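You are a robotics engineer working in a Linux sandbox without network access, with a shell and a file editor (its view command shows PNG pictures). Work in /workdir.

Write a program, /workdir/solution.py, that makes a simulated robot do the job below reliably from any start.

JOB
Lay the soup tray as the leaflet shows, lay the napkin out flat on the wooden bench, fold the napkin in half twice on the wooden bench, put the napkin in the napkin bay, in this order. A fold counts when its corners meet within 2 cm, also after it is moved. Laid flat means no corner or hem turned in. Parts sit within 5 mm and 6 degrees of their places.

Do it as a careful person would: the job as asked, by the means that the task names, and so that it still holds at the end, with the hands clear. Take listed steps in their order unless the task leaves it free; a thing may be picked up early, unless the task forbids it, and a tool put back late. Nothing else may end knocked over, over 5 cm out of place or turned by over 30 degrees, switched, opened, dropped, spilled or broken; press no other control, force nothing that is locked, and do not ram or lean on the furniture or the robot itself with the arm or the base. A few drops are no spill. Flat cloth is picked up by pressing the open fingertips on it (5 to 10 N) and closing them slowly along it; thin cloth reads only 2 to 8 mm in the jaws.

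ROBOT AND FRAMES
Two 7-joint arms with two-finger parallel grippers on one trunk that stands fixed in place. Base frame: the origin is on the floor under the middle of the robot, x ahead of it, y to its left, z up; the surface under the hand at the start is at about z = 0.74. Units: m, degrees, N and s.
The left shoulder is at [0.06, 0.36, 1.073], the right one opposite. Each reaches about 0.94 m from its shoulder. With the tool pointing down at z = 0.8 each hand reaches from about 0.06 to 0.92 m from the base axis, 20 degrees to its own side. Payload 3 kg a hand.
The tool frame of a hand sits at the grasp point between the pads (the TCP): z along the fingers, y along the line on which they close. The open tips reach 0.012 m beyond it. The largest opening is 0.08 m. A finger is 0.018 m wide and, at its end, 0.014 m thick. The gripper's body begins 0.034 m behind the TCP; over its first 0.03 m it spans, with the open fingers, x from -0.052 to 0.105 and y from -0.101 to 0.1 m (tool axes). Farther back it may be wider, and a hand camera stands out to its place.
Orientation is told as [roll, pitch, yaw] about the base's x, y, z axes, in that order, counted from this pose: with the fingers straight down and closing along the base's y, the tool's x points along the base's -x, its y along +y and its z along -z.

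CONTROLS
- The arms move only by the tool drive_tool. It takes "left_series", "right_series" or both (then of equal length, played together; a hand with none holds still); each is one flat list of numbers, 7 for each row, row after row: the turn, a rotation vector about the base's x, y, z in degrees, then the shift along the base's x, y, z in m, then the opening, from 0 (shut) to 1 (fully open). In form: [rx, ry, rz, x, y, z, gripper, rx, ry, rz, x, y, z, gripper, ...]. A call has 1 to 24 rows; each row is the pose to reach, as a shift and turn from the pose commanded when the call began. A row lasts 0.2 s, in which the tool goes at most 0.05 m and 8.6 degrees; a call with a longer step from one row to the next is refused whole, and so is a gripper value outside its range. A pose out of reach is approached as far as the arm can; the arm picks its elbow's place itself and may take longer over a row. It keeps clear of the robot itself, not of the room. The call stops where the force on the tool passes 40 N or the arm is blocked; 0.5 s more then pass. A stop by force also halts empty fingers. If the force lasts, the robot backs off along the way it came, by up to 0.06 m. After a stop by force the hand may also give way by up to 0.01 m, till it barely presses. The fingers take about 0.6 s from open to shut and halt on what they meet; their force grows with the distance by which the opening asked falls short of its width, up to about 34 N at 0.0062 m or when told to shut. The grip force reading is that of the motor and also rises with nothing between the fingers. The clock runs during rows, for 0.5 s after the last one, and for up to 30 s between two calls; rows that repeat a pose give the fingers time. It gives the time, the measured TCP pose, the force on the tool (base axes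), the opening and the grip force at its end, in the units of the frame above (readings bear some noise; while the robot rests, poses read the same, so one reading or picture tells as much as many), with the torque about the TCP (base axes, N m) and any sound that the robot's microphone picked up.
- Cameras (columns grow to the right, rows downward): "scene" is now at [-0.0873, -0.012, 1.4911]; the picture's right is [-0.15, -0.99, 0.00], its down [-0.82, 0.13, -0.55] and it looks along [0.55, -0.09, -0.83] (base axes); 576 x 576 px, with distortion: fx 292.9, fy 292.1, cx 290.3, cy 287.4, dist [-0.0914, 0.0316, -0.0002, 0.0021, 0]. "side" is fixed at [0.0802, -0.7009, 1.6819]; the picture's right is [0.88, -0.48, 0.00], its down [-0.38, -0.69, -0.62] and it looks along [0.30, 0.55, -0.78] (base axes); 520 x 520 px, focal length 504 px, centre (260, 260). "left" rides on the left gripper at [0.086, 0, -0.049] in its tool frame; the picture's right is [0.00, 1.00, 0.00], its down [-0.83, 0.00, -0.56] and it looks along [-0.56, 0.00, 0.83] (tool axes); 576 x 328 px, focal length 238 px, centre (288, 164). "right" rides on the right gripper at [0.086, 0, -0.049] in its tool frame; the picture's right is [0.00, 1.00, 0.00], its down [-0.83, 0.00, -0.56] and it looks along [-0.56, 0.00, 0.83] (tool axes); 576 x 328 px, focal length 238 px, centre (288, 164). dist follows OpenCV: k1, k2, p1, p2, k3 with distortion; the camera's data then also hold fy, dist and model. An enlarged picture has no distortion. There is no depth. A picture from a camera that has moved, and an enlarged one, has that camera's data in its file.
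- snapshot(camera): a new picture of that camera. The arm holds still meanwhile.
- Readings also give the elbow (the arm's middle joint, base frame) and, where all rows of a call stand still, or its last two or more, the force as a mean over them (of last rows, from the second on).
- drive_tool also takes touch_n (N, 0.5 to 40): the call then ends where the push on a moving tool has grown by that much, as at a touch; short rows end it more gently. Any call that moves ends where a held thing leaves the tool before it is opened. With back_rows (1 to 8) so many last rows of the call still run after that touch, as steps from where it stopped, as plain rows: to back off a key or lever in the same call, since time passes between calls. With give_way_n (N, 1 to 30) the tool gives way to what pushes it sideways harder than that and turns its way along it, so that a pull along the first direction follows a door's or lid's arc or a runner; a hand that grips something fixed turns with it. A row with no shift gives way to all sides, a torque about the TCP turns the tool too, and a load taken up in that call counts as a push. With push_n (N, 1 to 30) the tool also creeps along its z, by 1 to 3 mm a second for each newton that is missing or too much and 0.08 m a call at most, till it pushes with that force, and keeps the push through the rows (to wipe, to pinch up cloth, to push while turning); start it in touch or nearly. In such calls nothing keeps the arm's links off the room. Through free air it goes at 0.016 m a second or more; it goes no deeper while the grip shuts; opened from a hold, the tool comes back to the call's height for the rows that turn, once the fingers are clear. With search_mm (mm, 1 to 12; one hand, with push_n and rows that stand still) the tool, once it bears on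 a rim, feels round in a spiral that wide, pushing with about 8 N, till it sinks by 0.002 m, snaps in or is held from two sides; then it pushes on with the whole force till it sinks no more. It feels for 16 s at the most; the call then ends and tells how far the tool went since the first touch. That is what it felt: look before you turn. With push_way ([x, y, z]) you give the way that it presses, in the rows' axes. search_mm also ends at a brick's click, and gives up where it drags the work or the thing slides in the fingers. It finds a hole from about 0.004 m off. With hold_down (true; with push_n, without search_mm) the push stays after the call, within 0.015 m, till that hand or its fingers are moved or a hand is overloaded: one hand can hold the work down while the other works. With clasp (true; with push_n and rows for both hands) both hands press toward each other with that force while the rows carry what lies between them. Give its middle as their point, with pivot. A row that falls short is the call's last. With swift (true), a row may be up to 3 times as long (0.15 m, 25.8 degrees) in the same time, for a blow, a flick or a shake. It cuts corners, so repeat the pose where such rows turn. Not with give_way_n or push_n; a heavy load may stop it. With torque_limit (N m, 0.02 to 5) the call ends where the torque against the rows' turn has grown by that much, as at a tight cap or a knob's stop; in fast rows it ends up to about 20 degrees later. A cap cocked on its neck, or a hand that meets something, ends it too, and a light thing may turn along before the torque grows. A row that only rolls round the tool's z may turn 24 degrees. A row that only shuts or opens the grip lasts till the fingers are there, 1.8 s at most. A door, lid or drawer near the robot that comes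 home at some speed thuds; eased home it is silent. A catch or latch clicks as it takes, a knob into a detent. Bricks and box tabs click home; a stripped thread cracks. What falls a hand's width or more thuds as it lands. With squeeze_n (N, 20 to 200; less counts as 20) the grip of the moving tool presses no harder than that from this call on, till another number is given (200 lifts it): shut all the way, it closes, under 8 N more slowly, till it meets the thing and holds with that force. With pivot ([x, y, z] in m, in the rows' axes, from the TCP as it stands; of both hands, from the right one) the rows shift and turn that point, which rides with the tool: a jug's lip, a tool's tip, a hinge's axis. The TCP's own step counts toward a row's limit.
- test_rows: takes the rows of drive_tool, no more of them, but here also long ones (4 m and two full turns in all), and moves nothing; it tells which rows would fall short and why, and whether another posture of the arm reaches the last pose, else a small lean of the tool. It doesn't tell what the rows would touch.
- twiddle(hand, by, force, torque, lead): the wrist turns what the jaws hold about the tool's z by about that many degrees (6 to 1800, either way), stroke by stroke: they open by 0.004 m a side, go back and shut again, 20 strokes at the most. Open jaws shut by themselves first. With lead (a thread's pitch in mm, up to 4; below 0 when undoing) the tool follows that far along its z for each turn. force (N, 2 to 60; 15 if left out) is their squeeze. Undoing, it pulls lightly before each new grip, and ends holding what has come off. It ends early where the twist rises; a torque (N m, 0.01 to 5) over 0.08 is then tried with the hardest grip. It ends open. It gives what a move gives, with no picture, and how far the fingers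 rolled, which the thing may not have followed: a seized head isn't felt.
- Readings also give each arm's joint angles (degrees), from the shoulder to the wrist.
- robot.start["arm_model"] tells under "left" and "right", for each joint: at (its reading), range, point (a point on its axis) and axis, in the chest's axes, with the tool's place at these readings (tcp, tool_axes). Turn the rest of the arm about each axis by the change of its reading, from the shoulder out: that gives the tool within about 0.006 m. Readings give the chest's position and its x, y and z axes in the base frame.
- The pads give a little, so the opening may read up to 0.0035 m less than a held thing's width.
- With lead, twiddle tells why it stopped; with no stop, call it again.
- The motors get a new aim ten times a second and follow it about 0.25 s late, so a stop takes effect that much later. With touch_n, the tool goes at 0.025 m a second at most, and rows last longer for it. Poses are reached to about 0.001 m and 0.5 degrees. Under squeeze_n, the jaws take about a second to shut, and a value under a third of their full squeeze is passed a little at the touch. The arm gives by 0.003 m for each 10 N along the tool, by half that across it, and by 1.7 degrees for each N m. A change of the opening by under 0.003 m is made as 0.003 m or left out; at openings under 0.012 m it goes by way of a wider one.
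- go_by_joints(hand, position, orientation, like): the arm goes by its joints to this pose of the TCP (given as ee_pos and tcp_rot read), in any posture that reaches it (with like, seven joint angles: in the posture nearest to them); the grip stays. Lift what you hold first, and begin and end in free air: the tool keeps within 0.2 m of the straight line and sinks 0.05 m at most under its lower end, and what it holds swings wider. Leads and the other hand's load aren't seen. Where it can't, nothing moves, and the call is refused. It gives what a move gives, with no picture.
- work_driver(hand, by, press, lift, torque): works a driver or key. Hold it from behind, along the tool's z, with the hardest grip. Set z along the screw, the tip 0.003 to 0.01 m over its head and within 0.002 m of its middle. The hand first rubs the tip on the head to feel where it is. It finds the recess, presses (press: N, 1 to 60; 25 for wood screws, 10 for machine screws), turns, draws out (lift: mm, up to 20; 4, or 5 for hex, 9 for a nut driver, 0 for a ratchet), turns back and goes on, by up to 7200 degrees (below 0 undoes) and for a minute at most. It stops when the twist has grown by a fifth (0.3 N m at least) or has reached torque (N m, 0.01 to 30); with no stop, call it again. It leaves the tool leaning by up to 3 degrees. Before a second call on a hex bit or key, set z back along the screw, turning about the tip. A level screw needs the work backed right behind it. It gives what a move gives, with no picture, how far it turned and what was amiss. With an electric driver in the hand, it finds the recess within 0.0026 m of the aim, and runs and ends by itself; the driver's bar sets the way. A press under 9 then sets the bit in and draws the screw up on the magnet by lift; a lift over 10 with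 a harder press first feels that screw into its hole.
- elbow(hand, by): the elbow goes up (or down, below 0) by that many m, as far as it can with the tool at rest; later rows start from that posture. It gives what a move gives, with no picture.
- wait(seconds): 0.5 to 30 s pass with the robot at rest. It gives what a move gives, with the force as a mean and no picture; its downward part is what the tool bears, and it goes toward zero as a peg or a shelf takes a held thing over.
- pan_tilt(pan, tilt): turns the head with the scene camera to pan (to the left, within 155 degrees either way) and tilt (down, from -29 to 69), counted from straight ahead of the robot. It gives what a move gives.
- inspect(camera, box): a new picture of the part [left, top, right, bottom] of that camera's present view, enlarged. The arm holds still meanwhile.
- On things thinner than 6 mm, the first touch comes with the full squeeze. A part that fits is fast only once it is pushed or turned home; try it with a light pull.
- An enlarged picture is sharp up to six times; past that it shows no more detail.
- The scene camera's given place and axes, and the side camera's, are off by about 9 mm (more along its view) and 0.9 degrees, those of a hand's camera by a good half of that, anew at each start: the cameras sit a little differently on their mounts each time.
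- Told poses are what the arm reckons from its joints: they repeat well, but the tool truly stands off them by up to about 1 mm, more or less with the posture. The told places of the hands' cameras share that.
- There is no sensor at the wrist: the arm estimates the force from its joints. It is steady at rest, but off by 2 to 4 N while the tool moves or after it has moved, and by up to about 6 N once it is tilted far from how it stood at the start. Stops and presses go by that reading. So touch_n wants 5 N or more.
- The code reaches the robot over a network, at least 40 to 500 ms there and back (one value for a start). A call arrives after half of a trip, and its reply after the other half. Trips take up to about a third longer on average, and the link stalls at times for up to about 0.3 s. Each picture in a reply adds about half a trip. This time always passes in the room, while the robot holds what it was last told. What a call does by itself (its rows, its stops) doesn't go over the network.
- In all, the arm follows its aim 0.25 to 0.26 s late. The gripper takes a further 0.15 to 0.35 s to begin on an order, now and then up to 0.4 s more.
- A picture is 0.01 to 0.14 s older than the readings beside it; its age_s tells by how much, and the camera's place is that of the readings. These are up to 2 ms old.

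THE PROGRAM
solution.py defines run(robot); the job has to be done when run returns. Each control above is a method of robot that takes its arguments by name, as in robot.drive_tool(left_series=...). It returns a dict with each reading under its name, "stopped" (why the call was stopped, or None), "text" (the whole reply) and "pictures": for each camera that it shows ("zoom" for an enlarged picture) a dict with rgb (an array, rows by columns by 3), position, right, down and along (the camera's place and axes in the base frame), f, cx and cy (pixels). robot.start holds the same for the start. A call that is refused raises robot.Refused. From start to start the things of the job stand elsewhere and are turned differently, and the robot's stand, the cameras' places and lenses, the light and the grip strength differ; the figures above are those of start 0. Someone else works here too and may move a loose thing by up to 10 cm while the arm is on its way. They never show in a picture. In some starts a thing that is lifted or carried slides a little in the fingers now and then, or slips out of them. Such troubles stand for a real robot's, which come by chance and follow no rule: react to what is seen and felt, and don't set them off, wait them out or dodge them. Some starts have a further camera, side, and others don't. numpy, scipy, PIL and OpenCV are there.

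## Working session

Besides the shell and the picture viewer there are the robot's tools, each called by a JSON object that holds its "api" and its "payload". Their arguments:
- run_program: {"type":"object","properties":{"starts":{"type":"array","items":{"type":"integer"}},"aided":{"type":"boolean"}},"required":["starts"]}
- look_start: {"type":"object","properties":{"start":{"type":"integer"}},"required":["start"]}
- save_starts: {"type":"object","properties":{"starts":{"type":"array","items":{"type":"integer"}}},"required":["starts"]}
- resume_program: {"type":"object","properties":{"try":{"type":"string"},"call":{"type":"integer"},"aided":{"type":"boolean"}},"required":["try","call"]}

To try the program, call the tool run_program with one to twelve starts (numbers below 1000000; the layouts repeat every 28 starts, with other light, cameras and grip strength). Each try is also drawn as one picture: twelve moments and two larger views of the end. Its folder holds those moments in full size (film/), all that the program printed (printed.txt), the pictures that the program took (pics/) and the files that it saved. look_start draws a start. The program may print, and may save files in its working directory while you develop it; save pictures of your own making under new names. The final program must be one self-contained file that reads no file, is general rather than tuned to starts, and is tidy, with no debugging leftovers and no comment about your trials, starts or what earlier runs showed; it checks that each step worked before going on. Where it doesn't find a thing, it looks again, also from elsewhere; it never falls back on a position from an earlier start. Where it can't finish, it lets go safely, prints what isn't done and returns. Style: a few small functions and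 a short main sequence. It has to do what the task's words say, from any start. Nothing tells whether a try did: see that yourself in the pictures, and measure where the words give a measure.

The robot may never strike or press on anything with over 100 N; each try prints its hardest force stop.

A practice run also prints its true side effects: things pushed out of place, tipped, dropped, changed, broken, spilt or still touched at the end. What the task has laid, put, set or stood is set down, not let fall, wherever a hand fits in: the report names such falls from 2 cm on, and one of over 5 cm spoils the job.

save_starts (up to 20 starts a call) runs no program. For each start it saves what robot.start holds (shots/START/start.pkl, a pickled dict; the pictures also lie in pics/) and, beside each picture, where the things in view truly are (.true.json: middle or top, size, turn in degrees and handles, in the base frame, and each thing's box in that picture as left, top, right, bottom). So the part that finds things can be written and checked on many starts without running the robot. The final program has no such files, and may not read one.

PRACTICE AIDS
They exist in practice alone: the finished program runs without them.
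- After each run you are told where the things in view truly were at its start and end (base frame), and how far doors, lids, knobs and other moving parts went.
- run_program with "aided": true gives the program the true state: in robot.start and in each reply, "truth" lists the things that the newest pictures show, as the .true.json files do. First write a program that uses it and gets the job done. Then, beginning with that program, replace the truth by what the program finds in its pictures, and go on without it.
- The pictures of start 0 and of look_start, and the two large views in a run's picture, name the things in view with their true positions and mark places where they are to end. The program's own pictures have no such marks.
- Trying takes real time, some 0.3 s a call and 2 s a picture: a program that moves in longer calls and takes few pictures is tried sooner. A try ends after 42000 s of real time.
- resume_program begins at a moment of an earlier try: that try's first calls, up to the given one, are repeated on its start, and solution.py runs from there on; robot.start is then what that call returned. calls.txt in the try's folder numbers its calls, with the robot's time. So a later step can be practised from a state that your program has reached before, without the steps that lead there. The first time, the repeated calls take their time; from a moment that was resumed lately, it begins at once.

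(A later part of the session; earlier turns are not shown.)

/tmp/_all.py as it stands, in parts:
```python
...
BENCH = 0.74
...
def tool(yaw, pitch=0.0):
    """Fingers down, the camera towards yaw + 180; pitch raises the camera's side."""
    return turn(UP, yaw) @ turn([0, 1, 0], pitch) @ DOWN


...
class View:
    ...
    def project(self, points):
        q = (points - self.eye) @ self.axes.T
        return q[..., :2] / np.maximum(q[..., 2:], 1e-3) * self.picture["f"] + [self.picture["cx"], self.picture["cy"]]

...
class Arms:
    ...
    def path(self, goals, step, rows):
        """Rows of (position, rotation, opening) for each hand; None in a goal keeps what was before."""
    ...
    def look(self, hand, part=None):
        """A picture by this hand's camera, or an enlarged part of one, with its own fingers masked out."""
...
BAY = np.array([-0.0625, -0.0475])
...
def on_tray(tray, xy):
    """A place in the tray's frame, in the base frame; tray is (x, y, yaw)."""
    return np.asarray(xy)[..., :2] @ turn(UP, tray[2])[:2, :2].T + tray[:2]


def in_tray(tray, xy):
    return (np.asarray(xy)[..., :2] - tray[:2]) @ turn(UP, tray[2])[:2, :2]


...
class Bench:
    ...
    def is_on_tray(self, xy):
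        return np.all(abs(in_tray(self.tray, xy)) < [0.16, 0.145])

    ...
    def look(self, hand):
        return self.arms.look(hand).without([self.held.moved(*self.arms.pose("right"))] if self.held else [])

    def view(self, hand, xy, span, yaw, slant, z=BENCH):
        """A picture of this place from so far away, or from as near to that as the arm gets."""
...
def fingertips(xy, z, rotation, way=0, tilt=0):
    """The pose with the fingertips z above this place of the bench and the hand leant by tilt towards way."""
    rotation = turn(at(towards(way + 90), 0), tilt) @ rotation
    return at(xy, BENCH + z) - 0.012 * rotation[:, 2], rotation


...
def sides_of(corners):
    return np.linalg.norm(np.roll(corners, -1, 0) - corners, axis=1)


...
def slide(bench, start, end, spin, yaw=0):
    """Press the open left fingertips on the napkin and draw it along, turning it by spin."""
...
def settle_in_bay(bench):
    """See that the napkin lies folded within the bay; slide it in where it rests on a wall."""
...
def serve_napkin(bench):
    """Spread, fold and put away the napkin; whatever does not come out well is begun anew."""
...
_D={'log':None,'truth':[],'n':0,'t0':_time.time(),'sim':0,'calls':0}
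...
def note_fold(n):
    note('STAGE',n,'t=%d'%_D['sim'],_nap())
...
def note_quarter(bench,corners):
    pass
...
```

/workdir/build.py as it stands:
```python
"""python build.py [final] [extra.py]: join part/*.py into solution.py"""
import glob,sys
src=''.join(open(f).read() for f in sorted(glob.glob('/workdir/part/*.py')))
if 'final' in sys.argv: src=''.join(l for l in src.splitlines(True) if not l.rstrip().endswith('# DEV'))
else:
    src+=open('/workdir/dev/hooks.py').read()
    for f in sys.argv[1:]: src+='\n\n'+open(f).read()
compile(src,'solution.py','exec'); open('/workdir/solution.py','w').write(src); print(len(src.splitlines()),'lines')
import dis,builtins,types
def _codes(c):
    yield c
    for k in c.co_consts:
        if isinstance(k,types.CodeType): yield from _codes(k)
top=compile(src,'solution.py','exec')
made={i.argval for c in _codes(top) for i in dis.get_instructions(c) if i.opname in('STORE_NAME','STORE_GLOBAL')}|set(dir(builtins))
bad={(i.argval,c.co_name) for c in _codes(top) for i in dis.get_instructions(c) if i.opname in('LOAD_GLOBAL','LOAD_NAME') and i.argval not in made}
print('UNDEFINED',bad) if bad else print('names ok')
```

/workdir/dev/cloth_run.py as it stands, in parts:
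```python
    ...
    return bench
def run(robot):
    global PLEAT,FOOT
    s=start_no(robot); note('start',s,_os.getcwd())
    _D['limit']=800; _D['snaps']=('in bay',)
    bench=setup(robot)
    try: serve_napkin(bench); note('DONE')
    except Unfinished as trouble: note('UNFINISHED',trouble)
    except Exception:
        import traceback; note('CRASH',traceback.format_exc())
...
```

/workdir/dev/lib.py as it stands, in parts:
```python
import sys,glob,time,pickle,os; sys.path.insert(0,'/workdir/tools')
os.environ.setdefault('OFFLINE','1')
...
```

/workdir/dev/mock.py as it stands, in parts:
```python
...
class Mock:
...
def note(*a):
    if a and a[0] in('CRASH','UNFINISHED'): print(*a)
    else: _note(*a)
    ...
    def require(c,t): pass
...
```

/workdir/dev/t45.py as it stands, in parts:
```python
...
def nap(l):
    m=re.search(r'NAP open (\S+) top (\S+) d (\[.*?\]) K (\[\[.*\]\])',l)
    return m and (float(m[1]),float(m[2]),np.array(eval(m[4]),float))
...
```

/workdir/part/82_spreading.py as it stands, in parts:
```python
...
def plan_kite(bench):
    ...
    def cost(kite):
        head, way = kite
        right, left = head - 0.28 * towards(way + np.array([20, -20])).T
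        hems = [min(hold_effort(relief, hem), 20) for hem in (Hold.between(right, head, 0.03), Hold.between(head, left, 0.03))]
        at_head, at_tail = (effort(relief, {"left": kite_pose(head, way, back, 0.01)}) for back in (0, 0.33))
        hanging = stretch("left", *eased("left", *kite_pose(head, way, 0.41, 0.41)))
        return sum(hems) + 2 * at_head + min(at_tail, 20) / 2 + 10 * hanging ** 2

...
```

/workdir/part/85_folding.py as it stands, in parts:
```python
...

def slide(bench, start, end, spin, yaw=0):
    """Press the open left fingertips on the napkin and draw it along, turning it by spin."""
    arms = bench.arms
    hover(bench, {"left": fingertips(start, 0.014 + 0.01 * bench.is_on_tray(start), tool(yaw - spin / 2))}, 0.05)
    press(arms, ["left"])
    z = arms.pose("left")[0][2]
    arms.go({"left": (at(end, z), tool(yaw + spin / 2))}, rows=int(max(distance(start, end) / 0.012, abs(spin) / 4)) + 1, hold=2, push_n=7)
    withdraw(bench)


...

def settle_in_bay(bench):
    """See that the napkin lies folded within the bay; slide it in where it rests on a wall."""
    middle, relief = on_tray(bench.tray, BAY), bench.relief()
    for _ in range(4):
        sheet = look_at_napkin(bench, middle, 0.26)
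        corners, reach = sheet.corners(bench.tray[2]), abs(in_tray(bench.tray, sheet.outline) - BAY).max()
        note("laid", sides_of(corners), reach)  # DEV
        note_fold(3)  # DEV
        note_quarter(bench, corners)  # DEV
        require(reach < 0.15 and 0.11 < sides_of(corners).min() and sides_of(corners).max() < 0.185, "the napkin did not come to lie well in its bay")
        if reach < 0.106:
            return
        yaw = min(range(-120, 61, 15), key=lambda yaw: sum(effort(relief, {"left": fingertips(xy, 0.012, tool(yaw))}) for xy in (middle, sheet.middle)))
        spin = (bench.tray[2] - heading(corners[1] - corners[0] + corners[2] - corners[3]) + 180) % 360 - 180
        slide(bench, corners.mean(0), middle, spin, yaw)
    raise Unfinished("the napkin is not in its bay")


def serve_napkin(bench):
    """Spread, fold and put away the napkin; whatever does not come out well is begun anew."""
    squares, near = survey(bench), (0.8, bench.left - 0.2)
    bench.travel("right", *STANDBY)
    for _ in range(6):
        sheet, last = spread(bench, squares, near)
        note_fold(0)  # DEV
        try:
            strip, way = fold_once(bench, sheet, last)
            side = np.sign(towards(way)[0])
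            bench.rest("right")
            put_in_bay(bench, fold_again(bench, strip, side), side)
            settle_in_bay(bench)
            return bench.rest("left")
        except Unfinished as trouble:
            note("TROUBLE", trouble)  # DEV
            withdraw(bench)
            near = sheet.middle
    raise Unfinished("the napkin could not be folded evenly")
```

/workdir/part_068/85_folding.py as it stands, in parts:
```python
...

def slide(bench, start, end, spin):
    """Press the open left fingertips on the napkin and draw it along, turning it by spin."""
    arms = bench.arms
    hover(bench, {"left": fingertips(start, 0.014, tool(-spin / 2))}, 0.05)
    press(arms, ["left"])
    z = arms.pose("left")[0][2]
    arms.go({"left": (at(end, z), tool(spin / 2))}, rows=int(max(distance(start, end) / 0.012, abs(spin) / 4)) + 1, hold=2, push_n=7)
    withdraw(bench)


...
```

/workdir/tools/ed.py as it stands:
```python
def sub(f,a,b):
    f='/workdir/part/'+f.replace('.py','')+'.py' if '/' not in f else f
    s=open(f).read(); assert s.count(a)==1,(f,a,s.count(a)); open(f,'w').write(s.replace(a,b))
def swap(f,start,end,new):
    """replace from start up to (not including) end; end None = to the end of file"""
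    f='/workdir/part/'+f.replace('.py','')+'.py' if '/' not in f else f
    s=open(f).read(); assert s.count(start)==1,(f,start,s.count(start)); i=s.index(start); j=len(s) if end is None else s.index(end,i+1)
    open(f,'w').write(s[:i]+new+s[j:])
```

```bash
cd /workdir; sed -i 's/ + 10 \* hanging \*\* 2$/ + 10 * hanging ** 2 + 6 * (way > 180)/' part/82_spreading.py; for d in runs/08[139]_start*; do grep -E '^(STAGE|laid|bay )' $d/log.txt | sed -E 's/ K .*//; s/NAP open //; s/top [0-9.]+ d //; s/t=[0-9]+ //' | awk -v d=${d#runs/} 'BEGIN{s=""} /STAGE 0/{if(s!="")print d, s; s=""} /STAGE 1/{gsub(/[][,]/,""); n=0; for(i=4;i<=9;i++) if($i<100) {s=s" "$i}; s=s" |"} /STAGE 2/{gsub(/[][,]/,""); m=0; for(i=4;i<=9;i++) if($i>m) m=$i; s=s" F2:"m} /^bay/{s=s" "$2 $3 $4} /^laid/{s=s" r"$NF} /STAGE 3/{gsub(/[][,]/,""); m=0; for(i=4;i<=9;i++) if($i>m) m=$i; s=s" B:"m} END{if(s!="")print d, s}'; done
```

```text
081_start14  13 15 | F2:22 (441.3351.340) r0.09012 B:28
081_start19  9 24 | F2:22 (44435440) r0.08664 B:16
081_start2  44 11 | F2:52 (449.8359.840) r0.107 B:90
081_start2  7 8 | F2:15 (449.9359.940) r0.08312 B:25
081_start23  13 11 | F2:17 (194.7284.726) r0.07789 B:20
081_start8  11 15 | F2:22 (462.9372.940) r0.1001 B:28
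081_start9  2 6 | F2:14 (44335340) r0.09533 B:17
083_start0  33 12 | F2:31 (432.9342.940) r0.09027 B:11
083_start0  27 18 | F2:36 (43334340) r0.08957 B:28
083_start1  5 8 | F2:9 (451.6361.640) r0.0887 B:8
083_start12  8 8 | F2:16 (27418433) r0.09949 B:17
083_start15  9 5 | F2:11 (449.3359.340) r0.08899 B:6
083_start15  5 12 | F2:9 (449.3359.340) r0.08647 B:10
083_start20  9 4 | F2:10 (270.8180.840) r0.08979 B:6
083_start20  9 21 | F2:24 (270.9180.940) r0.1073 B:16 r0.09193 B:15
083_start20  9 19 | F2:87
083_start20  7 10 | F2:16 (270.9180.940) r0.09083 B:17
083_start21  5 15 | F2:24 (19028026) r0.1066 B:34
083_start22  10 24 | F2:25 (196.5286.526) r0.08882 B:17
083_start3  5 6 | F2:14 (45336340) r0.09783 B:11
083_start3  5 3 | F2:44 (45336340) r0.09333 B:18
083_start3  29 9 | F2:27 (45336340) r0.08693 B:22
083_start7  25 6 | F2:24 (444.3354.340) r0.08841 B:23
089_start26  5 8 | F2:8 (547.1637.140) r0.1343 B:99 r0.1367 B:141
089_start26  10 6 | F2:13 (54763740) r0.09461 B:29
089_start34  18 10 | F2:17 (444.1354.140) r0.08857 B:19
089_start49  7 3 | F2:10 (190.5280.526) r0.09077 B:28
089_start49  6 6 | F2:24 (190.5280.526) r0.1217 B:36 r0.1184 B:58 r0.1113 B:76
```

```bash
cd /workdir; python - <<'E'
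import sys; sys.path.insert(0,'/workdir/tools')
from ed import sub,swap
swap('85_folding','def settle_in_bay','def serve_napkin','''def check_bay(bench):
    """See that the napkin lies folded within its bay."""
    sheet = look_at_napkin(bench, on_tray(bench.tray, BAY), 0.26)
    corners, reach = sheet.corners(bench.tray[2]), abs(in_tray(bench.tray, sheet.outline) - BAY).max()
    note("laid", sides_of(corners), reach)  # DEV
    note_fold(3)  # DEV
    note_quarter(bench, corners)  # DEV
    require(reach < 0.11 and 0.1 < sides_of(corners).min() and sides_of(corners).max() < 0.185, "the napkin did not come to lie well in its bay")


''')
sub('85_folding','settle_in_bay(bench)','check_bay(bench)')
sub('85_folding','def slide(bench, start, end, spin, yaw=0):','def slide(bench, start, end, spin):')
sub('85_folding','fingertips(start, 0.014 + 0.01 * bench.is_on_tray(start), tool(yaw - spin / 2))','fingertips(start, 0.014, tool(-spin / 2))')
sub('85_folding','tool(yaw + spin / 2))}, rows','tool(spin / 2))}, rows')
s=open('/workdir/dev/cloth_run.py').read()
s=s.replace("_D['limit']=800","_D['limit']=1150").replace("""    try: serve_napkin(bench); note('DONE')
""","""    try:
        while _D['sim']<_D['limit']-330: serve_napkin(bench); note('DONE')
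""").replace("def run(robot):","""_look=look_at_napkin
def look_at_napkin(bench,xy,span=0.42):
    sheet=_look(bench,xy,span)
    if span<0.35 and sheet.share<0.6:
        p=sheet.view.project(np.c_[sheet.outline,np.full(len(sheet.outline),BENCH+.005)]); a,b=p.min(0)-12,p.max(0)+12
        with contextlib.suppress(Exception): bench.arms.look('left',[int(max(a[0],0)),int(max(a[1],0)),int(min(b[0],576)),int(min(b[1],328))]); note('  zoom',_D['n'])
    return sheet
def run(robot):""")
open('/workdir/dev/cloth_run.py','w').write(s)
E
NOREQ=1 timeout 500 python dev/mock.py 060_start3 dev/cloth_run.py 2>&1 | tail -5 | cut -c1-200; python build.py dev/cloth_run.py
```

```text
 [ 0.      0.      0.      0.      0.      0.      0.    ]
 [ 0.      0.      0.      0.      0.      0.      0.    ]
 [ 0.      0.      0.      0.      0.      0.      0.    ]]

ok 26 calls 9 s; views left 19
2169 lines
names ok
```

```bash
cd /workdir; cat dev/mock.py | cut -c1-200; NOREQ=1 timeout 500 python dev/mock.py 060_start3 dev/cloth_run.py 2>&1 | grep -v '^ \[' | tail -14 | cut -c1-200
```

```text
"""mock.py RUN [extra.py]: run the cloth steps on a kinematic stand-in that replays RUN's napkin views"""
import sys; ARGS=sys.argv[1:]; sys.argv=sys.argv[:1]
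import os; os.environ['OFFLINE']=os.environ.get('V','0')
exec(open('/workdir/dev/sheets.py').read())
class Mock:
    class Refused(Exception): pass
    def __init__(self,s):
        self.start=pickle.load(open('/workdir/shots/%d/start.pkl'%s,'rb')); self.s=dict(self.start); self.s['stopped']=None; self.n=0
    def drive_tool(self,**k):
        self.n+=1
        for h in HANDS:
            if h+'_series' in k:
                r=np.array(k[h+'_series']).reshape(-1,7); assert 1<=len(r)<=24
                d=np.diff(np.vstack([np.zeros(7),r]),axis=0); assert np.linalg.norm(d[:,3:6],axis=1).max()<=0.05,d
                R=Rot.from_rotvec(np.vstack([np.zeros(3),r[:,:3]]),degrees=True); assert np.degrees((R[1:]*R[:-1].inv()).magnitude()).max()<=8.6
                self.s[h+'_ee_pos']=list(np.array(self.s[h+'_ee_pos'])+r[-1,3:6])
                self.s[h+'_tcp_rot']=list((R[-1]*Rot.from_euler('xyz',self.s[h+'_tcp_rot'],degrees=True)).as_euler('xyz',degrees=True))
                self.s[h+'_gripper_width']=max(0.002,r[-1,6]*.08); self.s[h+'_grip_force']=30*(r[-1,6]==0)
                self.s['time_s']+=len(r)*.2/2+.3
        return dict(self.s)
    def go_by_joints(self,hand,position,orientation,like):
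        self.s[hand+'_ee_pos'],self.s[hand+'_tcp_rot']=position,orientation; return dict(self.s)
    def snapshot(self,camera): return dict(self.s,truth=DEV['truth'])
    def test_rows(self,**k):
        assert all(len(v)<=24*7 for v in k.values()); return dict(text='every row is in reach')
    def pan_tilt(self,**k): return dict(self.s)
    def wait(self,**k): return dict(self.s)
RUN=ARGS[0]; S=int(RUN.split('start')[1])%28
for f in ARGS[1:]: exec(open(f).read())
_seq=[d for d in sheets(RUN) if d['share']>0.06]
def look_at_napkin(bench,xy,span=0.42):
    d=_seq.pop(0) if len(_seq)>1 else _seq[0]
    sh=Sheet(getview(RUN,d['n']),d['mid'],BENCH+.001); note_sheet(sh); return sh
def aim_at_corners(bench,hold): return hold
Sheet.enlarged=lambda self,*a:self
def setup(robot):
    bench=Bench(Arms(robot)); b=pickle.load(open(rundir(RUN)+'/bench.pkl','rb'))
    bench.tray,bench.leaflet,bench.front,bench.left=b['tray'],b['leaflet'],b['front'],b['left']
    for step in LAYING: bench.pieces.append(place_of(bench,step))
    return bench
_note=note
def note(*a):
    if a and a[0] in('CRASH','UNFINISHED'): print(*a)
    else: _note(*a)
if 'NOREQ' in os.environ:
    def require(c,t): pass
    _bte=bring_to_edge
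    def bring_to_edge(bench,sheet,way):
        try: return _bte(bench,sheet,way)
        except Unfinished:
            L=.3 if way==90 else .15; y=bench.left+JUT
            return np.array([[.58,y],[.43,y],[.43,y-L],[.58,y-L]])
r=Mock(S); t=time.time(); run(r); print('ok',r.n,'calls',round(time.time()-t),'s; views left',len(_seq))
    shake(arms, end, -AMIDST)
    ~~~~~^^^^^^^^^^^^^^^^^^^^
  File "/tmp/_all.py", line 1575, in shake
    arms.go(*5 * [hold.poses(out + 0.07, HANG), hold.poses(out - 0.07, HANG)], hold.poses(out, HANG), step=0.15, hold=3, swift=True)
    ~~~~~~~^^^^^^^^^^^^^^^^^^^^^^^^^^^^^^^^^^^^^^^^^^^^^^^^^^^^^^^^^^^^^^^^^^^^^^^^^^^^^^^^^^^^^^^^^^^^^^^^^^^^^^^^^^^^^^^^^^^^^^^^^
  File "/tmp/_all.py", line 289, in go
    self.state.update(self.robot.drive_tool(**series, **options))
                      ~~~~~~~~~~~~~~~~~~~~~^^^^^^^^^^^^^^^^^^^^^
  File "/workdir/dev/mock.py", line 14, in drive_tool
    d=np.diff(np.vstack([np.zeros(7),r]),axis=0); assert np.linalg.norm(d[:,3:6],axis=1).max()<=0.05,d
                                                         ^^^^^^^^^^^^^^^^^^^^^^^^^^^^^^^^^^^^^^^^^^^
AssertionError: [[-0.     -0.      0.     -0.0661  0.023   0.      0.    ]

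ok 26 calls 9 s; views left 19
```

```bash
cd /workdir; sed -i "s/max()<=0.05,d/max()<=(0.15 if k.get('swift') else 0.05),d/" dev/mock.py; NOREQ=1 timeout 550 python dev/mock.py 060_start3 dev/cloth_run.py 2>&1 | grep -v '^ \[' | tail -4 | cut -c1-200; python build.py dev/cloth_run.py
```

```text
UNFINISHED the napkin could not be laid flat
ok 813 calls 49 s; views left 1
2169 lines
names ok
```

{"api": "run_program", "payload": {"starts": [24,25,26,27,32,34,38,39,41,45,46,49], "aided": true}}

```text
start 24: the program ran to its end; ended at 1278 s after 611 calls; force stops 0; side effects: none; picture: runs/092_start24/film.png
truly, at the start (base frame, m): soup tray middle [0.44, -0.137, 0.751], turned -82.0 degrees; straw bowl stand middle [0.285, -0.527, 0.762], turned 62.0 degrees; clay soup bowl middle [0.294, -0.69, 0.777], turned 124.0 degrees; soup bowl lid middle [0.443, -0.566, 0.771], turned -89.0 degrees; sauce dish middle [0.636, -0.533, 0.757], turned -65.0 degrees; sauce dish middle [0.58, -0.68, 0.762], turned 128.0 degrees; sauce dish middle [0.444, -0.691, 0.757], turned -59.0 degrees; cork coaster middle [0.432, -0.462, 0.757], turned -89.0 degrees; red clay tumbler middle [0.516, -0.46, 0.786], turned -89.0 degrees; salt shaker middle [0.536, -0.525, 0.779], turned 53.0 degrees; napkin middle [0.842, 0.299, 0.754], its own corners [[0.824, 0.255, 0.741], [0.759, 0.301, 0.741], [0.775, 0.439, 0.741], [0.962, 0.26, 0.741]], 39% lying open; wooden bench top [0.63, -0.2, 0.74], turned -90.0 degrees; napkin bay top [0.385, -0.082, 0.746], turned -82.0 degrees; table ware board middle [0.439, -0.548, 0.745], turned -89.0 degrees; tray leaflet middle [0.778, -0.193, 0.873], turned -97.0 degrees
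truly, at the end (base frame, m): soup tray middle [0.44, -0.137, 0.751], turned -82.0 degrees; straw bowl stand middle [0.285, -0.527, 0.762], turned 62.0 degrees; clay soup bowl middle [0.294, -0.69, 0.777], turned 124.0 degrees; soup bowl lid middle [0.443, -0.566, 0.771], turned -89.0 degrees; sauce dish middle [0.636, -0.533, 0.757], turned -65.0 degrees; sauce dish middle [0.58, -0.68, 0.762], turned 128.0 degrees; sauce dish middle [0.444, -0.691, 0.757], turned -59.0 degrees; cork coaster middle [0.432, -0.462, 0.757], turned -89.0 degrees; red clay tumbler middle [0.516, -0.46, 0.786], turned -89.0 degrees; salt shaker middle [0.536, -0.525, 0.779], turned 53.0 degrees; napkin middle [0.381, -0.074, 0.754], its own corners [[0.331, 0.007, 0.756], [0.319, 0.003, 0.758], [0.313, -0.009, 0.76], [0.313, -0.015, 0.759]], 23% lying open; wooden bench top [0.63, -0.2, 0.74], turned -90.0 degrees; napkin bay top [0.385, -0.082, 0.746], turned -82.0 degrees; table ware board middle [0.439, -0.548, 0.745], turned -89.0 degrees

start 25: the program ran to its end; ended at 1174 s after 580 calls; force stops 0; side effects: none; picture: runs/092_start25/film.png
truly, at the start (base frame, m): soup tray middle [0.504, -0.088, 0.751], turned 95.0 degrees; straw bowl stand middle [0.378, -0.387, 0.762], turned -87.0 degrees; clay soup bowl middle [0.353, -0.53, 0.781], turned 116.0 degrees; soup bowl lid middle [0.492, -0.51, 0.771], turned -92.0 degrees; sauce dish middle [0.637, -0.489, 0.767], turned 69.0 degrees; sauce dish middle [0.622, -0.566, 0.767], turned -92.0 degrees; sauce dish middle [0.545, -0.583, 0.767], turned -92.0 degrees; cork coaster middle [0.486, -0.406, 0.757], turned -92.0 degrees; red clay tumbler middle [0.593, -0.38, 0.786], turned -164.0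 degrees; salt shaker middle [0.716, -0.45, 0.769], turned -102.0 degrees; napkin middle [0.826, 0.347, 0.756], its own corners [[0.795, 0.313, 0.741], [0.743, 0.365, 0.751], [0.843, 0.463, 0.741], [0.904, 0.255, 0.741]], 35% lying open; wooden bench top [0.68, -0.15, 0.74], turned -90.0 degrees; napkin bay top [0.556, -0.146, 0.746], turned 95.0 degrees; table ware board middle [0.49, -0.492, 0.745], turned -92.0 degrees; tray leaflet middle [0.835, -0.103, 0.873], turned -82.0 degrees
truly, at the end (base frame, m): soup tray middle [0.504, -0.088, 0.751], turned 95.0 degrees; straw bowl stand middle [0.378, -0.387, 0.762], turned -87.0 degrees; clay soup bowl middle [0.353, -0.53, 0.781], turned 116.0 degrees; soup bowl lid middle [0.492, -0.51, 0.771], turned -92.0 degrees; sauce dish middle [0.637, -0.489, 0.767], turned 69.0 degrees; sauce dish middle [0.622, -0.566, 0.767], turned -92.0 degrees; sauce dish middle [0.545, -0.583, 0.767], turned -92.0 degrees; cork coaster middle [0.486, -0.406, 0.757], turned -92.0 degrees; red clay tumbler middle [0.593, -0.38, 0.786], turned -164.0 degrees; salt shaker middle [0.716, -0.45, 0.769], turned -102.0 degrees; napkin middle [0.56, 0.302, 0.752], its own corners [[0.525, 0.307, 0.743], [0.442, 0.178, 0.741], [0.603, 0.202, 0.742], [0.684, 0.401, 0.763]], 40% lying open; wooden bench top [0.68, -0.15, 0.74], turned -90.0 degrees; napkin bay top [0.556, -0.146, 0.746], turned 95.0 degrees; table ware board middle [0.49, -0.492, 0.745], turned -92.0 degrees

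start 26: the program ran to its end; ended at 1172 s after 612 calls; force stops 0; side effects: none; picture: runs/092_start26/film.png
truly, at the start (base frame, m): soup tray middle [0.422, -0.038, 0.751], turned -83.0 degrees; straw bowl stand middle [0.313, -0.315, 0.76], turned 165.0 degrees; clay soup bowl middle [0.301, -0.506, 0.781], turned -178.0 degrees; soup bowl lid middle [0.443, -0.463, 0.771], turned -90.0 degrees; sauce dish middle [0.588, -0.348, 0.767], turned -84.0 degrees; sauce dish middle [0.576, -0.46, 0.767], turned 56.0 degrees; sauce dish middle [0.491, -0.588, 0.762], turned -174.0 degrees; cork coaster middle [0.423, -0.314, 0.755], turned 130.0 degrees; red clay tumbler middle [0.657, -0.486, 0.776], turned -170.0 degrees; salt shaker middle [0.671, -0.414, 0.769], turned 59.0 degrees; napkin middle [0.776, 0.39, 0.756], its own corners [[0.737, 0.376, 0.741], [0.705, 0.445, 0.741], [0.741, 0.46, 0.752], [0.858, 0.278, 0.741]], 32% lying open; wooden bench top [0.63, -0.1, 0.74], turned -90.0 degrees; napkin bay top [0.368, 0.018, 0.746], turned -83.0 degrees; tray leaflet middle [0.754, -0.103, 0.873], turned -94.0 degrees; table ware board middle [0.44, -0.445, 0.745], turned -90.0 degrees
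truly, at the end (base frame, m): soup tray middle [0.421, -0.038, 0.751], turned -83.0 degrees; straw bowl stand middle [0.313, -0.315, 0.76], turned 165.0 degrees; clay soup bowl middle [0.301, -0.506, 0.781], turned -178.0 degrees; soup bowl lid middle [0.443, -0.463, 0.771], turned -90.0 degrees; sauce dish middle [0.588, -0.348, 0.767], turned -84.0 degrees; sauce dish middle [0.576, -0.46, 0.767], turned 56.0 degrees; sauce dish middle [0.491, -0.588, 0.762], turned -174.0 degrees; cork coaster middle [0.423, -0.314, 0.755], turned 130.0 degrees; red clay tumbler middle [0.657, -0.486, 0.776], turned -170.0 degrees; salt shaker middle [0.671, -0.414, 0.769], turned 59.0 degrees; napkin middle [0.554, 0.265, 0.749], its own corners [[0.482, 0.216, 0.745], [0.582, 0.221, 0.742], [0.631, 0.163, 0.745], [0.581, 0.339, 0.741]], 37% lying open; wooden bench top [0.63, -0.1, 0.74], turned -90.0 degrees; napkin bay top [0.367, 0.018, 0.746], turned -83.0 degrees; table ware board middle [0.44, -0.445, 0.745], turned -90.0 degrees; tray leaflet middle [0.754, -0.103, 0.873], turned -94.0 degrees

start 27: the program ran to its end; ended at 1212 s after 614 calls; force stops 0; side effects: none; picture: runs/092_start27/film.png
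truly, at the start (base frame, m): soup tray middle [0.412, -0.153, 0.751], turned -89.0 degrees; straw bowl stand middle [0.328, -0.429, 0.762], turned -90.0 degrees; clay soup bowl middle [0.332, -0.557, 0.781], turned -90.0 degrees; soup bowl lid middle [0.443, -0.513, 0.771], turned -90.0 degrees; sauce dish middle [0.663, -0.478, 0.757], turned 93.0 degrees; sauce dish middle [0.552, -0.634, 0.762], turned -176.0 degrees; sauce dish middle [0.44, -0.633, 0.762], turned -14.0 degrees; cork coaster middle [0.434, -0.409, 0.757], turned -90.0 degrees; red clay tumbler middle [0.537, -0.405, 0.786], turned 1.0 degrees; salt shaker middle [0.599, -0.535, 0.779], turned -14.0 degrees; napkin middle [0.837, 0.349, 0.757], its own corners [[0.818, 0.308, 0.741], [0.762, 0.353, 0.741], [0.766, 0.47, 0.764], [0.936, 0.292, 0.741]], 32% lying open; wooden bench top [0.63, -0.15, 0.74], turned -90.0 degrees; napkin bay top [0.364, -0.091, 0.746], turned -89.0 degrees; tray leaflet middle [0.776, -0.127, 0.873], turned -74.0 degrees; table ware board middle [0.44, -0.495, 0.745], turned -90.0 degrees
truly, at the end (base frame, m): soup tray middle [0.412, -0.153, 0.751], turned -89.0 degrees; straw bowl stand middle [0.328, -0.429, 0.762], turned -90.0 degrees; clay soup bowl middle [0.332, -0.557, 0.781], turned -90.0 degrees; soup bowl lid middle [0.443, -0.513, 0.771], turned -90.0 degrees; sauce dish middle [0.663, -0.478, 0.757], turned 93.0 degrees; sauce dish middle [0.552, -0.634, 0.762], turned -176.0 degrees; sauce dish middle [0.44, -0.633, 0.762], turned -14.0 degrees; cork coaster middle [0.434, -0.409, 0.757], turned -90.0 degrees; red clay tumbler middle [0.537, -0.405, 0.786], turned 1.0 degrees; salt shaker middle [0.599, -0.535, 0.779], turned -14.0 degrees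; napkin middle [0.517, 0.278, 0.745], its own corners [[0.46, 0.144, 0.747], [0.635, 0.354, 0.742], [0.688, 0.325, 0.741], [0.468, 0.109, 0.741]], 52% lying open; wooden bench top [0.63, -0.15, 0.74], turned -90.0 degrees; napkin bay top [0.364, -0.091, 0.746], turned -89.0 degrees; table ware board middle [0.44, -0.495, 0.745], turned -90.0 degrees; tray leaflet middle [0.776, -0.127, 0.873], turned -74.0 degrees

start 32: the program ran to its end; ended at 1174 s after 634 calls; force stops 0; side effects: none; picture: runs/092_start32/film.png
truly, at the start (base frame, m): soup tray middle [0.407, -0.07, 0.751], turned -90.0 degrees; straw bowl stand middle [0.328, -0.379, 0.762], turned -90.0 degrees; clay soup bowl middle [0.306, -0.55, 0.781], turned -68.0 degrees; soup bowl lid middle [0.443, -0.463, 0.771], turned -90.0 degrees; sauce dish middle [0.556, -0.407, 0.767], turned 140.0 degrees; sauce dish middle [0.575, -0.515, 0.767], turned -90.0 degrees; sauce dish middle [0.447, -0.589, 0.757], turned -46.0 degrees; cork coaster middle [0.434, -0.359, 0.757], turned -90.0 degrees; red clay tumbler middle [0.669, -0.376, 0.776], turned 114.0 degrees; salt shaker middle [0.671, -0.511, 0.769], turned -133.0 degrees; napkin middle [0.813, 0.384, 0.757], its own corners [[0.787, 0.36, 0.741], [0.762, 0.389, 0.758], [0.758, 0.452, 0.742], [0.905, 0.324, 0.741]], 28% lying open; wooden bench top [0.63, -0.1, 0.74], turned -90.0 degrees; napkin bay top [0.361, -0.008, 0.746], turned -90.0 degrees; tray leaflet middle [0.732, -0.098, 0.873], turned -91.0 degrees; table ware board middle [0.44, -0.445, 0.745], turned -90.0 degrees; yellow t-shirt middle [0.769, -0.635, 0.775], its own corners (two of the hem, then the upper outer ends) [[0.689, -0.63, 0.742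], [0.764, -0.612, 0.741], [0.786, -0.733, 0.741], [0.709, -0.562, 0.743]], the middle of its top edge [0.861, -0.687, 0.742], 17% lying open
truly, at the end (base frame, m): soup tray middle [0.407, -0.07, 0.751], turned -90.0 degrees; straw bowl stand middle [0.328, -0.379, 0.762], turned -90.0 degrees; clay soup bowl middle [0.306, -0.55, 0.781], turned -68.0 degrees; soup bowl lid middle [0.443, -0.463, 0.771], turned -90.0 degrees; sauce dish middle [0.556, -0.407, 0.767], turned 140.0 degrees; sauce dish middle [0.575, -0.515, 0.767], turned -90.0 degrees; sauce dish middle [0.447, -0.589, 0.757], turned -46.0 degrees; cork coaster middle [0.434, -0.359, 0.757], turned -90.0 degrees; red clay tumbler middle [0.669, -0.376, 0.776], turned 114.0 degrees; salt shaker middle [0.671, -0.511, 0.769], turned -133.0 degrees; napkin middle [0.57, 0.379, 0.742], its own corners [[0.761, 0.472, 0.742], [0.66, 0.198, 0.753], [0.377, 0.284, 0.741], [0.487, 0.554, 0.74]], 99% lying open; wooden bench top [0.63, -0.1, 0.74], turned -90.0 degrees; napkin bay top [0.361, -0.008, 0.746], turned -90.0 degrees; table ware board middle [0.44, -0.445, 0.745], turned -90.0 degrees; tray leaflet middle [0.732, -0.098, 0.873], turned -91.0 degrees

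start 34: the program ran to its end; ended at 1326 s after 589 calls; force stops 1, the hardest at 59 N; side effects: none; picture: runs/092_start34/film.png
truly, at the start (base frame, m): soup tray middle [0.454, -0.076, 0.751], turned -97.0 degrees; straw bowl stand middle [0.269, -0.413, 0.762], turned -96.0 degrees; clay soup bowl middle [0.305, -0.546, 0.781], turned -171.0 degrees; soup bowl lid middle [0.433, -0.456, 0.771], turned -88.0 degrees; sauce dish middle [0.563, -0.413, 0.767], turned -88.0 degrees; sauce dish middle [0.541, -0.547, 0.767], turned -50.0 degrees; sauce dish middle [0.429, -0.552, 0.767], turned -81.0 degrees; cork coaster middle [0.42, -0.352, 0.757], turned -88.0 degrees; red clay tumbler middle [0.504, -0.349, 0.786], turned -88.0 degrees; salt shaker middle [0.664, -0.412, 0.769], turned 148.0 degrees; napkin middle [0.834, 0.411, 0.758], its own corners [[0.805, 0.38, 0.741], [0.777, 0.457, 0.78], [0.783, 0.483, 0.741], [0.908, 0.354, 0.741]], 26% lying open; wooden bench top [0.63, -0.1, 0.74], turned -90.0 degrees; napkin bay top [0.414, -0.009, 0.746], turned -97.0 degrees; tray leaflet middle [0.785, -0.051, 0.873], turned -101.0 degrees; table ware board middle [0.429, -0.438, 0.745], turned -88.0 degrees
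truly, at the end (base frame, m): soup tray middle [0.454, -0.076, 0.751], turned -97.0 degrees; straw bowl stand middle [0.269, -0.413, 0.762], turned -96.0 degrees; clay soup bowl middle [0.305, -0.546, 0.781], turned -171.0 degrees; soup bowl lid middle [0.433, -0.456, 0.771], turned -88.0 degrees; sauce dish middle [0.563, -0.413, 0.767], turned -88.0 degrees; sauce dish middle [0.541, -0.547, 0.767], turned -50.0 degrees; sauce dish middle [0.429, -0.552, 0.767], turned -81.0 degrees; cork coaster middle [0.42, -0.352, 0.757], turned -88.0 degrees; red clay tumbler middle [0.504, -0.349, 0.786], turned -88.0 degrees; salt shaker middle [0.664, -0.412, 0.769], turned 148.0 degrees; napkin middle [0.418, -0.005, 0.753], its own corners [[0.479, 0.072, 0.747], [0.471, 0.069, 0.747], [0.48, 0.064, 0.752], [0.478, 0.069, 0.749]], 23% lying open; wooden bench top [0.63, -0.1, 0.74], turned -90.0 degrees; napkin bay top [0.414, -0.009, 0.746], turned -97.0 degrees; table ware board middle [0.429, -0.438, 0.745], turned -88.0 degrees; yellow t-shirt middle [0.769, -0.635, 0.775], its own corners (two of the hem, then the upper outer ends) [[0.689, -0.63, 0.742], [0.764, -0.612, 0.741], [0.786, -0.733, 0.741], [0.709, -0.562, 0.743]], the middle of its top edge [0.861, -0.687, 0.742], 17% lying open

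start 38: the program ran to its end; ended at 1217 s after 543 calls; force stops 0; side effects: none; picture: runs/092_start38/film.png
truly, at the start (base frame, m): soup tray middle [0.431, -0.054, 0.751], turned -79.0 degrees; straw bowl stand middle [0.289, -0.376, 0.762], turned 167.0 degrees; clay soup bowl middle [0.295, -0.587, 0.777], turned -36.0 degrees; soup bowl lid middle [0.443, -0.463, 0.771], turned -90.0 degrees; sauce dish middle [0.619, -0.403, 0.763], turned 99.0 degrees; sauce dish middle [0.548, -0.487, 0.767], turned -67.0 degrees; sauce dish middle [0.487, -0.58, 0.762], turned 51.0 degrees; cork coaster middle [0.434, -0.359, 0.757], turned -90.0 degrees; red clay tumbler middle [0.518, -0.359, 0.786], turned -90.0 degrees; salt shaker middle [0.658, -0.477, 0.769], turned 71.0 degrees; napkin middle [0.823, 0.377, 0.753], its own corners [[0.784, 0.352, 0.741], [0.755, 0.426, 0.741], [0.836, 0.527, 0.741], [0.901, 0.28, 0.741]], 38% lying open; wooden bench top [0.63, -0.1, 0.74], turned -90.0 degrees; napkin bay top [0.372, -0.002, 0.746], turned -79.0 degrees; tray leaflet middle [0.762, -0.067, 0.873], turned -82.0 degrees; table ware board middle [0.44, -0.445, 0.745], turned -90.0 degrees
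truly, at the end (base frame, m): soup tray middle [0.431, -0.054, 0.751], turned -79.0 degrees; straw bowl stand middle [0.289, -0.376, 0.762], turned 167.0 degrees; clay soup bowl middle [0.295, -0.587, 0.777], turned -36.0 degrees; soup bowl lid middle [0.443, -0.463, 0.771], turned -90.0 degrees; sauce dish middle [0.619, -0.403, 0.763], turned 99.0 degrees; sauce dish middle [0.548, -0.487, 0.767], turned -67.0 degrees; sauce dish middle [0.487, -0.58, 0.762], turned 51.0 degrees; cork coaster middle [0.434, -0.359, 0.757], turned -90.0 degrees; red clay tumbler middle [0.518, -0.359, 0.786], turned -90.0 degrees; salt shaker middle [0.658, -0.477, 0.769], turned 71.0 degrees; napkin middle [0.518, 0.405, 0.742], its own corners [[0.644, 0.233, 0.741], [0.345, 0.282, 0.741], [0.4, 0.581, 0.749], [0.661, 0.53, 0.742]], 93% lying open; wooden bench top [0.63, -0.1, 0.74], turned -90.0 degrees; napkin bay top [0.372, -0.002, 0.746], turned -79.0 degrees; table ware board middle [0.44, -0.445, 0.745], turned -90.0 degrees; tray leaflet middle [0.762, -0.067, 0.873], turned -82.0 degrees

start 39: the program ran to its end; ended at 1166 s after 544 calls; force stops 0; side effects: none; picture: runs/092_start39/film.png
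truly, at the start (base frame, m): soup tray middle [0.439, 0.071, 0.751], turned -75.0 degrees; straw bowl stand middle [0.305, -0.295, 0.762], turned -86.0 degrees; clay soup bowl middle [0.296, -0.448, 0.781], turned -156.0 degrees; soup bowl lid middle [0.425, -0.371, 0.771], turned -86.0 degrees; sauce dish middle [0.566, -0.275, 0.767], turned 21.0 degrees; sauce dish middle [0.56, -0.415, 0.767], turned -86.0 degrees; sauce dish middle [0.553, -0.487, 0.757], turned 91.0 degrees; cork coaster middle [0.409, -0.268, 0.757], turned -86.0 degrees; red clay tumbler middle [0.489, -0.255, 0.786], turned 1.0 degrees; salt shaker middle [0.648, -0.347, 0.769], turned -42.0 degrees; napkin middle [0.774, 0.465, 0.754], its own corners [[0.736, 0.44, 0.741], [0.692, 0.497, 0.753], [0.79, 0.607, 0.741], [0.866, 0.376, 0.741]], 37% lying open; wooden bench top [0.63, 0.0, 0.74], turned -90.0 degrees; napkin bay top [0.377, 0.119, 0.746], turned -75.0 degrees; tray leaflet middle [0.778, 0.003, 0.873], turned -88.0 degrees; table ware board middle [0.421, -0.354, 0.745], turned -86.0 degrees
truly, at the end (base frame, m): soup tray middle [0.436, 0.069, 0.751], turned -75.0 degrees; straw bowl stand middle [0.305, -0.295, 0.762], turned -86.0 degrees; clay soup bowl middle [0.296, -0.448, 0.781], turned -156.0 degrees; soup bowl lid middle [0.425, -0.371, 0.771], turned -86.0 degrees; sauce dish middle [0.566, -0.275, 0.767], turned 21.0 degrees; sauce dish middle [0.56, -0.415, 0.767], turned -86.0 degrees; sauce dish middle [0.553, -0.487, 0.757], turned 91.0 degrees; cork coaster middle [0.409, -0.268, 0.757], turned -86.0 degrees; red clay tumbler middle [0.489, -0.255, 0.786], turned 1.0 degrees; salt shaker middle [0.648, -0.347, 0.769], turned -42.0 degrees; napkin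 middle [0.477, 0.506, 0.749], its own corners [[0.508, 0.347, 0.741], [0.355, 0.427, 0.75], [0.411, 0.538, 0.742], [0.476, 0.533, 0.745]], 43% lying open; wooden bench top [0.63, 0.0, 0.74], turned -90.0 degrees; napkin bay top [0.374, 0.116, 0.746], turned -75.0 degrees; table ware board middle [0.421, -0.354, 0.745], turned -86.0 degrees

start 41: the program ran to its end; ended at 1158 s after 548 calls; force stops 0; side effects: none; picture: runs/092_start41/film.png
truly, at the start (base frame, m): soup tray middle [0.462, -0.021, 0.751], turned 87.0 degrees; straw bowl stand middle [0.328, -0.379, 0.762], turned -90.0 degrees; clay soup bowl middle [0.283, -0.579, 0.778], turned 178.0 degrees; soup bowl lid middle [0.443, -0.463, 0.771], turned -90.0 degrees; sauce dish middle [0.681, -0.464, 0.757], turned 21.0 degrees; sauce dish middle [0.541, -0.559, 0.767], turned 68.0 degrees; sauce dish middle [0.413, -0.584, 0.762], turned -105.0 degrees; cork coaster middle [0.434, -0.359, 0.757], turned -90.0 degrees; red clay tumbler middle [0.518, -0.359, 0.786], turned -90.0 degrees; salt shaker middle [0.65, -0.393, 0.757], turned 80.0 degrees; napkin middle [0.815, 0.35, 0.755], its own corners [[0.795, 0.305, 0.741], [0.73, 0.351, 0.741], [0.773, 0.383, 0.772], [0.936, 0.319, 0.742]], 33% lying open; wooden bench top [0.63, -0.1, 0.74], turned -90.0 degrees; napkin bay top [0.505, -0.085, 0.746], turned 87.0 degrees; tray leaflet middle [0.773, -0.178, 0.873], turned -94.0 degrees; table ware board middle [0.44, -0.445, 0.745], turned -90.0 degrees
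truly, at the end (base frame, m): soup tray middle [0.462, -0.021, 0.751], turned 87.0 degrees; straw bowl stand middle [0.328, -0.379, 0.762], turned -90.0 degrees; clay soup bowl middle [0.283, -0.579, 0.778], turned 178.0 degrees; soup bowl lid middle [0.443, -0.463, 0.771], turned -90.0 degrees; sauce dish middle [0.681, -0.464, 0.757], turned 21.0 degrees; sauce dish middle [0.541, -0.559, 0.767], turned 68.0 degrees; sauce dish middle [0.413, -0.584, 0.762], turned -105.0 degrees; cork coaster middle [0.434, -0.359, 0.757], turned -90.0 degrees; red clay tumbler middle [0.518, -0.359, 0.786], turned -90.0 degrees; salt shaker middle [0.65, -0.393, 0.757], turned 80.0 degrees; napkin middle [0.476, 0.316, 0.744], its own corners [[0.332, 0.273, 0.755], [0.346, 0.451, 0.741], [0.63, 0.447, 0.742], [0.524, 0.249, 0.741]], 70% lying open; wooden bench top [0.63, -0.1, 0.74], turned -90.0 degrees; napkin bay top [0.505, -0.085, 0.746], turned 87.0 degrees; table ware board middle [0.44, -0.445, 0.745], turned -90.0 degrees; tray leaflet middle [0.773, -0.178, 0.873], turned -94.0 degrees

start 45: the program ran to its end; ended at 1217 s after 582 calls; force stops 0; side effects: none; picture: runs/092_start45/film.png
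truly, at the start (base frame, m): soup tray middle [0.415, -0.021, 0.751], turned -96.0 degrees; straw bowl stand middle [0.328, -0.379, 0.762], turned -90.0 degrees; clay soup bowl middle [0.332, -0.507, 0.781], turned -90.0 degrees; soup bowl lid middle [0.443, -0.463, 0.771], turned -90.0 degrees; sauce dish middle [0.541, -0.429, 0.767], turned 9.0 degrees; sauce dish middle [0.575, -0.515, 0.767], turned -90.0 degrees; sauce dish middle [0.428, -0.588, 0.757], turned -6.0 degrees; cork coaster middle [0.434, -0.359, 0.757], turned -90.0 degrees; red clay tumbler middle [0.518, -0.359, 0.786], turned -90.0 degrees; salt shaker middle [0.638, -0.493, 0.769], turned -58.0 degrees; napkin middle [0.823, 0.398, 0.756], its own corners [[0.785, 0.377, 0.741], [0.76, 0.442, 0.743], [0.857, 0.534, 0.741], [0.87, 0.298, 0.741]], 34% lying open; wooden bench top [0.63, -0.1, 0.74], turned -90.0 degrees; napkin bay top [0.374, 0.045, 0.746], turned -96.0 degrees; tray leaflet middle [0.779, -0.047, 0.873], turned -97.0 degrees; table ware board middle [0.44, -0.445, 0.745], turned -90.0 degrees
truly, at the end (base frame, m): soup tray middle [0.415, -0.021, 0.751], turned -96.0 degrees; straw bowl stand middle [0.328, -0.379, 0.762], turned -90.0 degrees; clay soup bowl middle [0.332, -0.507, 0.781], turned -90.0 degrees; soup bowl lid middle [0.443, -0.463, 0.771], turned -90.0 degrees; sauce dish middle [0.541, -0.429, 0.767], turned 9.0 degrees; sauce dish middle [0.575, -0.515, 0.767], turned -90.0 degrees; sauce dish middle [0.428, -0.588, 0.757], turned -6.0 degrees; cork coaster middle [0.434, -0.359, 0.757], turned -90.0 degrees; red clay tumbler middle [0.518, -0.359, 0.786], turned -90.0 degrees; salt shaker middle [0.638, -0.493, 0.769], turned -58.0 degrees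; napkin middle [0.376, 0.051, 0.754], its own corners [[0.44, 0.119, 0.751], [0.433, 0.126, 0.747], [0.437, 0.128, 0.747], [0.443, 0.121, 0.748]], 23% lying open; wooden bench top [0.63, -0.1, 0.74], turned -90.0 degrees; napkin bay top [0.374, 0.045, 0.746], turned -96.0 degrees; table ware board middle [0.44, -0.445, 0.745], turned -90.0 degrees; yellow t-shirt middle [0.769, -0.635, 0.775], its own corners (two of the hem, then the upper outer ends) [[0.689, -0.63, 0.742], [0.764, -0.612, 0.741], [0.786, -0.733, 0.741], [0.709, -0.562, 0.743]], the middle of its top edge [0.861, -0.687, 0.742], 17% lying open

start 46: the program ran to its end; ended at 1168 s after 578 calls; force stops 0; side effects: none; picture: runs/092_start46/film.png
truly, at the start (base frame, m): soup tray middle [0.432, -0.034, 0.751], turned -179.0 degrees; straw bowl stand middle [0.328, -0.379, 0.762], turned -90.0 degrees; clay soup bowl middle [0.289, -0.595, 0.776], turned -143.0 degrees; soup bowl lid middle [0.443, -0.463, 0.771], turned -90.0 degrees; sauce dish middle [0.629, -0.43, 0.757], turned -17.0 degrees; sauce dish middle [0.554, -0.464, 0.767], turned -179.0 degrees; sauce dish middle [0.462, -0.587, 0.757], turned -13.0 degrees; cork coaster middle [0.43, -0.34, 0.757], turned 94.0 degrees; red clay tumbler middle [0.509, -0.339, 0.786], turned -2.0 degrees; salt shaker middle [0.635, -0.353, 0.769], turned -138.0 degrees; napkin middle [0.806, 0.356, 0.754], its own corners [[0.768, 0.331, 0.74], [0.716, 0.378, 0.761], [0.8, 0.514, 0.741], [0.915, 0.277, 0.741]], 40% lying open; wooden bench top [0.63, -0.1, 0.74], turned -90.0 degrees; napkin bay top [0.492, 0.015, 0.746], turned -179.0 degrees; tray leaflet middle [0.76, -0.019, 0.873], turned -96.0 degrees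; table ware board middle [0.44, -0.445, 0.745], turned -90.0 degrees
truly, at the end (base frame, m): soup tray middle [0.432, -0.034, 0.751], turned -179.0 degrees; straw bowl stand middle [0.328, -0.379, 0.762], turned -90.0 degrees; clay soup bowl middle [0.289, -0.595, 0.776], turned -143.0 degrees; soup bowl lid middle [0.443, -0.463, 0.771], turned -90.0 degrees; sauce dish middle [0.629, -0.43, 0.757], turned -17.0 degrees; sauce dish middle [0.554, -0.464, 0.767], turned -179.0 degrees; sauce dish middle [0.462, -0.587, 0.757], turned -13.0 degrees; cork coaster middle [0.43, -0.34, 0.757], turned 94.0 degrees; red clay tumbler middle [0.509, -0.339, 0.786], turned -2.0 degrees; salt shaker middle [0.635, -0.353, 0.769], turned -138.0 degrees; napkin middle [0.46, 0.296, 0.743], its own corners [[0.293, 0.417, 0.743], [0.572, 0.437, 0.741], [0.586, 0.167, 0.741], [0.341, 0.198, 0.755]], 82% lying open; wooden bench top [0.63, -0.1, 0.74], turned -90.0 degrees; napkin bay top [0.492, 0.015, 0.746], turned -179.0 degrees; table ware board middle [0.44, -0.445, 0.745], turned -90.0 degrees

start 49: the program ran to its end; ended at 1155 s after 561 calls; force stops 0; side effects: none; picture: runs/092_start49/film.png
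truly, at the start (base frame, m): soup tray middle [0.446, -0.054, 0.751], turned 100.0 degrees; straw bowl stand middle [0.318, -0.383, 0.762], turned -88.0 degrees; clay soup bowl middle [0.327, -0.51, 0.781], turned -88.0 degrees; soup bowl lid middle [0.436, -0.462, 0.771], turned -88.0 degrees; sauce dish middle [0.654, -0.365, 0.757], turned -71.0 degrees; sauce dish middle [0.57, -0.509, 0.767], turned -88.0 degrees; sauce dish middle [0.458, -0.587, 0.757], turned 119.0 degrees; cork coaster middle [0.423, -0.359, 0.757], turned -88.0 degrees; red clay tumbler middle [0.507, -0.355, 0.786], turned -88.0 degrees; salt shaker middle [0.572, -0.349, 0.779], turned -88.0 degrees; napkin middle [0.81, 0.37, 0.757], its own corners [[0.773, 0.35, 0.741], [0.748, 0.423, 0.741], [0.787, 0.449, 0.743], [0.861, 0.271, 0.741]], 29% lying open; wooden bench top [0.63, -0.1, 0.74], turned -90.0 degrees; napkin bay top [0.503, -0.107, 0.746], turned 100.0 degrees; tray leaflet middle [0.783, -0.066, 0.873], turned -100.0 degrees; table ware board middle [0.433, -0.444, 0.745], turned -88.0 degrees
truly, at the end (base frame, m): soup tray middle [0.446, -0.054, 0.751], turned 100.0 degrees; straw bowl stand middle [0.318, -0.383, 0.762], turned -88.0 degrees; clay soup bowl middle [0.327, -0.51, 0.781], turned -88.0 degrees; soup bowl lid middle [0.436, -0.462, 0.771], turned -88.0 degrees; sauce dish middle [0.654, -0.365, 0.757], turned -71.0 degrees; sauce dish middle [0.57, -0.509, 0.767], turned -88.0 degrees; sauce dish middle [0.458, -0.587, 0.757], turned 119.0 degrees; cork coaster middle [0.423, -0.359, 0.757], turned -88.0 degrees; red clay tumbler middle [0.507, -0.355, 0.786], turned -88.0 degrees; salt shaker middle [0.572, -0.349, 0.779], turned -88.0 degrees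; napkin middle [0.497, -0.118, 0.755], its own corners [[0.425, -0.186, 0.747], [0.422, -0.179, 0.747], [0.434, -0.189, 0.75], [0.429, -0.184, 0.748]], 23% lying open; wooden bench top [0.63, -0.1, 0.74], turned -90.0 degrees; napkin bay top [0.503, -0.107, 0.746], turned 100.0 degrees; table ware board middle [0.433, -0.444, 0.745], turned -88.0 degrees; yellow t-shirt middle [0.769, -0.635, 0.775], its own corners (two of the hem, then the upper outer ends) [[0.689, -0.63, 0.742], [0.764, -0.612, 0.741], [0.786, -0.733, 0.741], [0.709, -0.562, 0.743]], the middle of its top edge [0.861, -0.687, 0.742], 17% lying open
```

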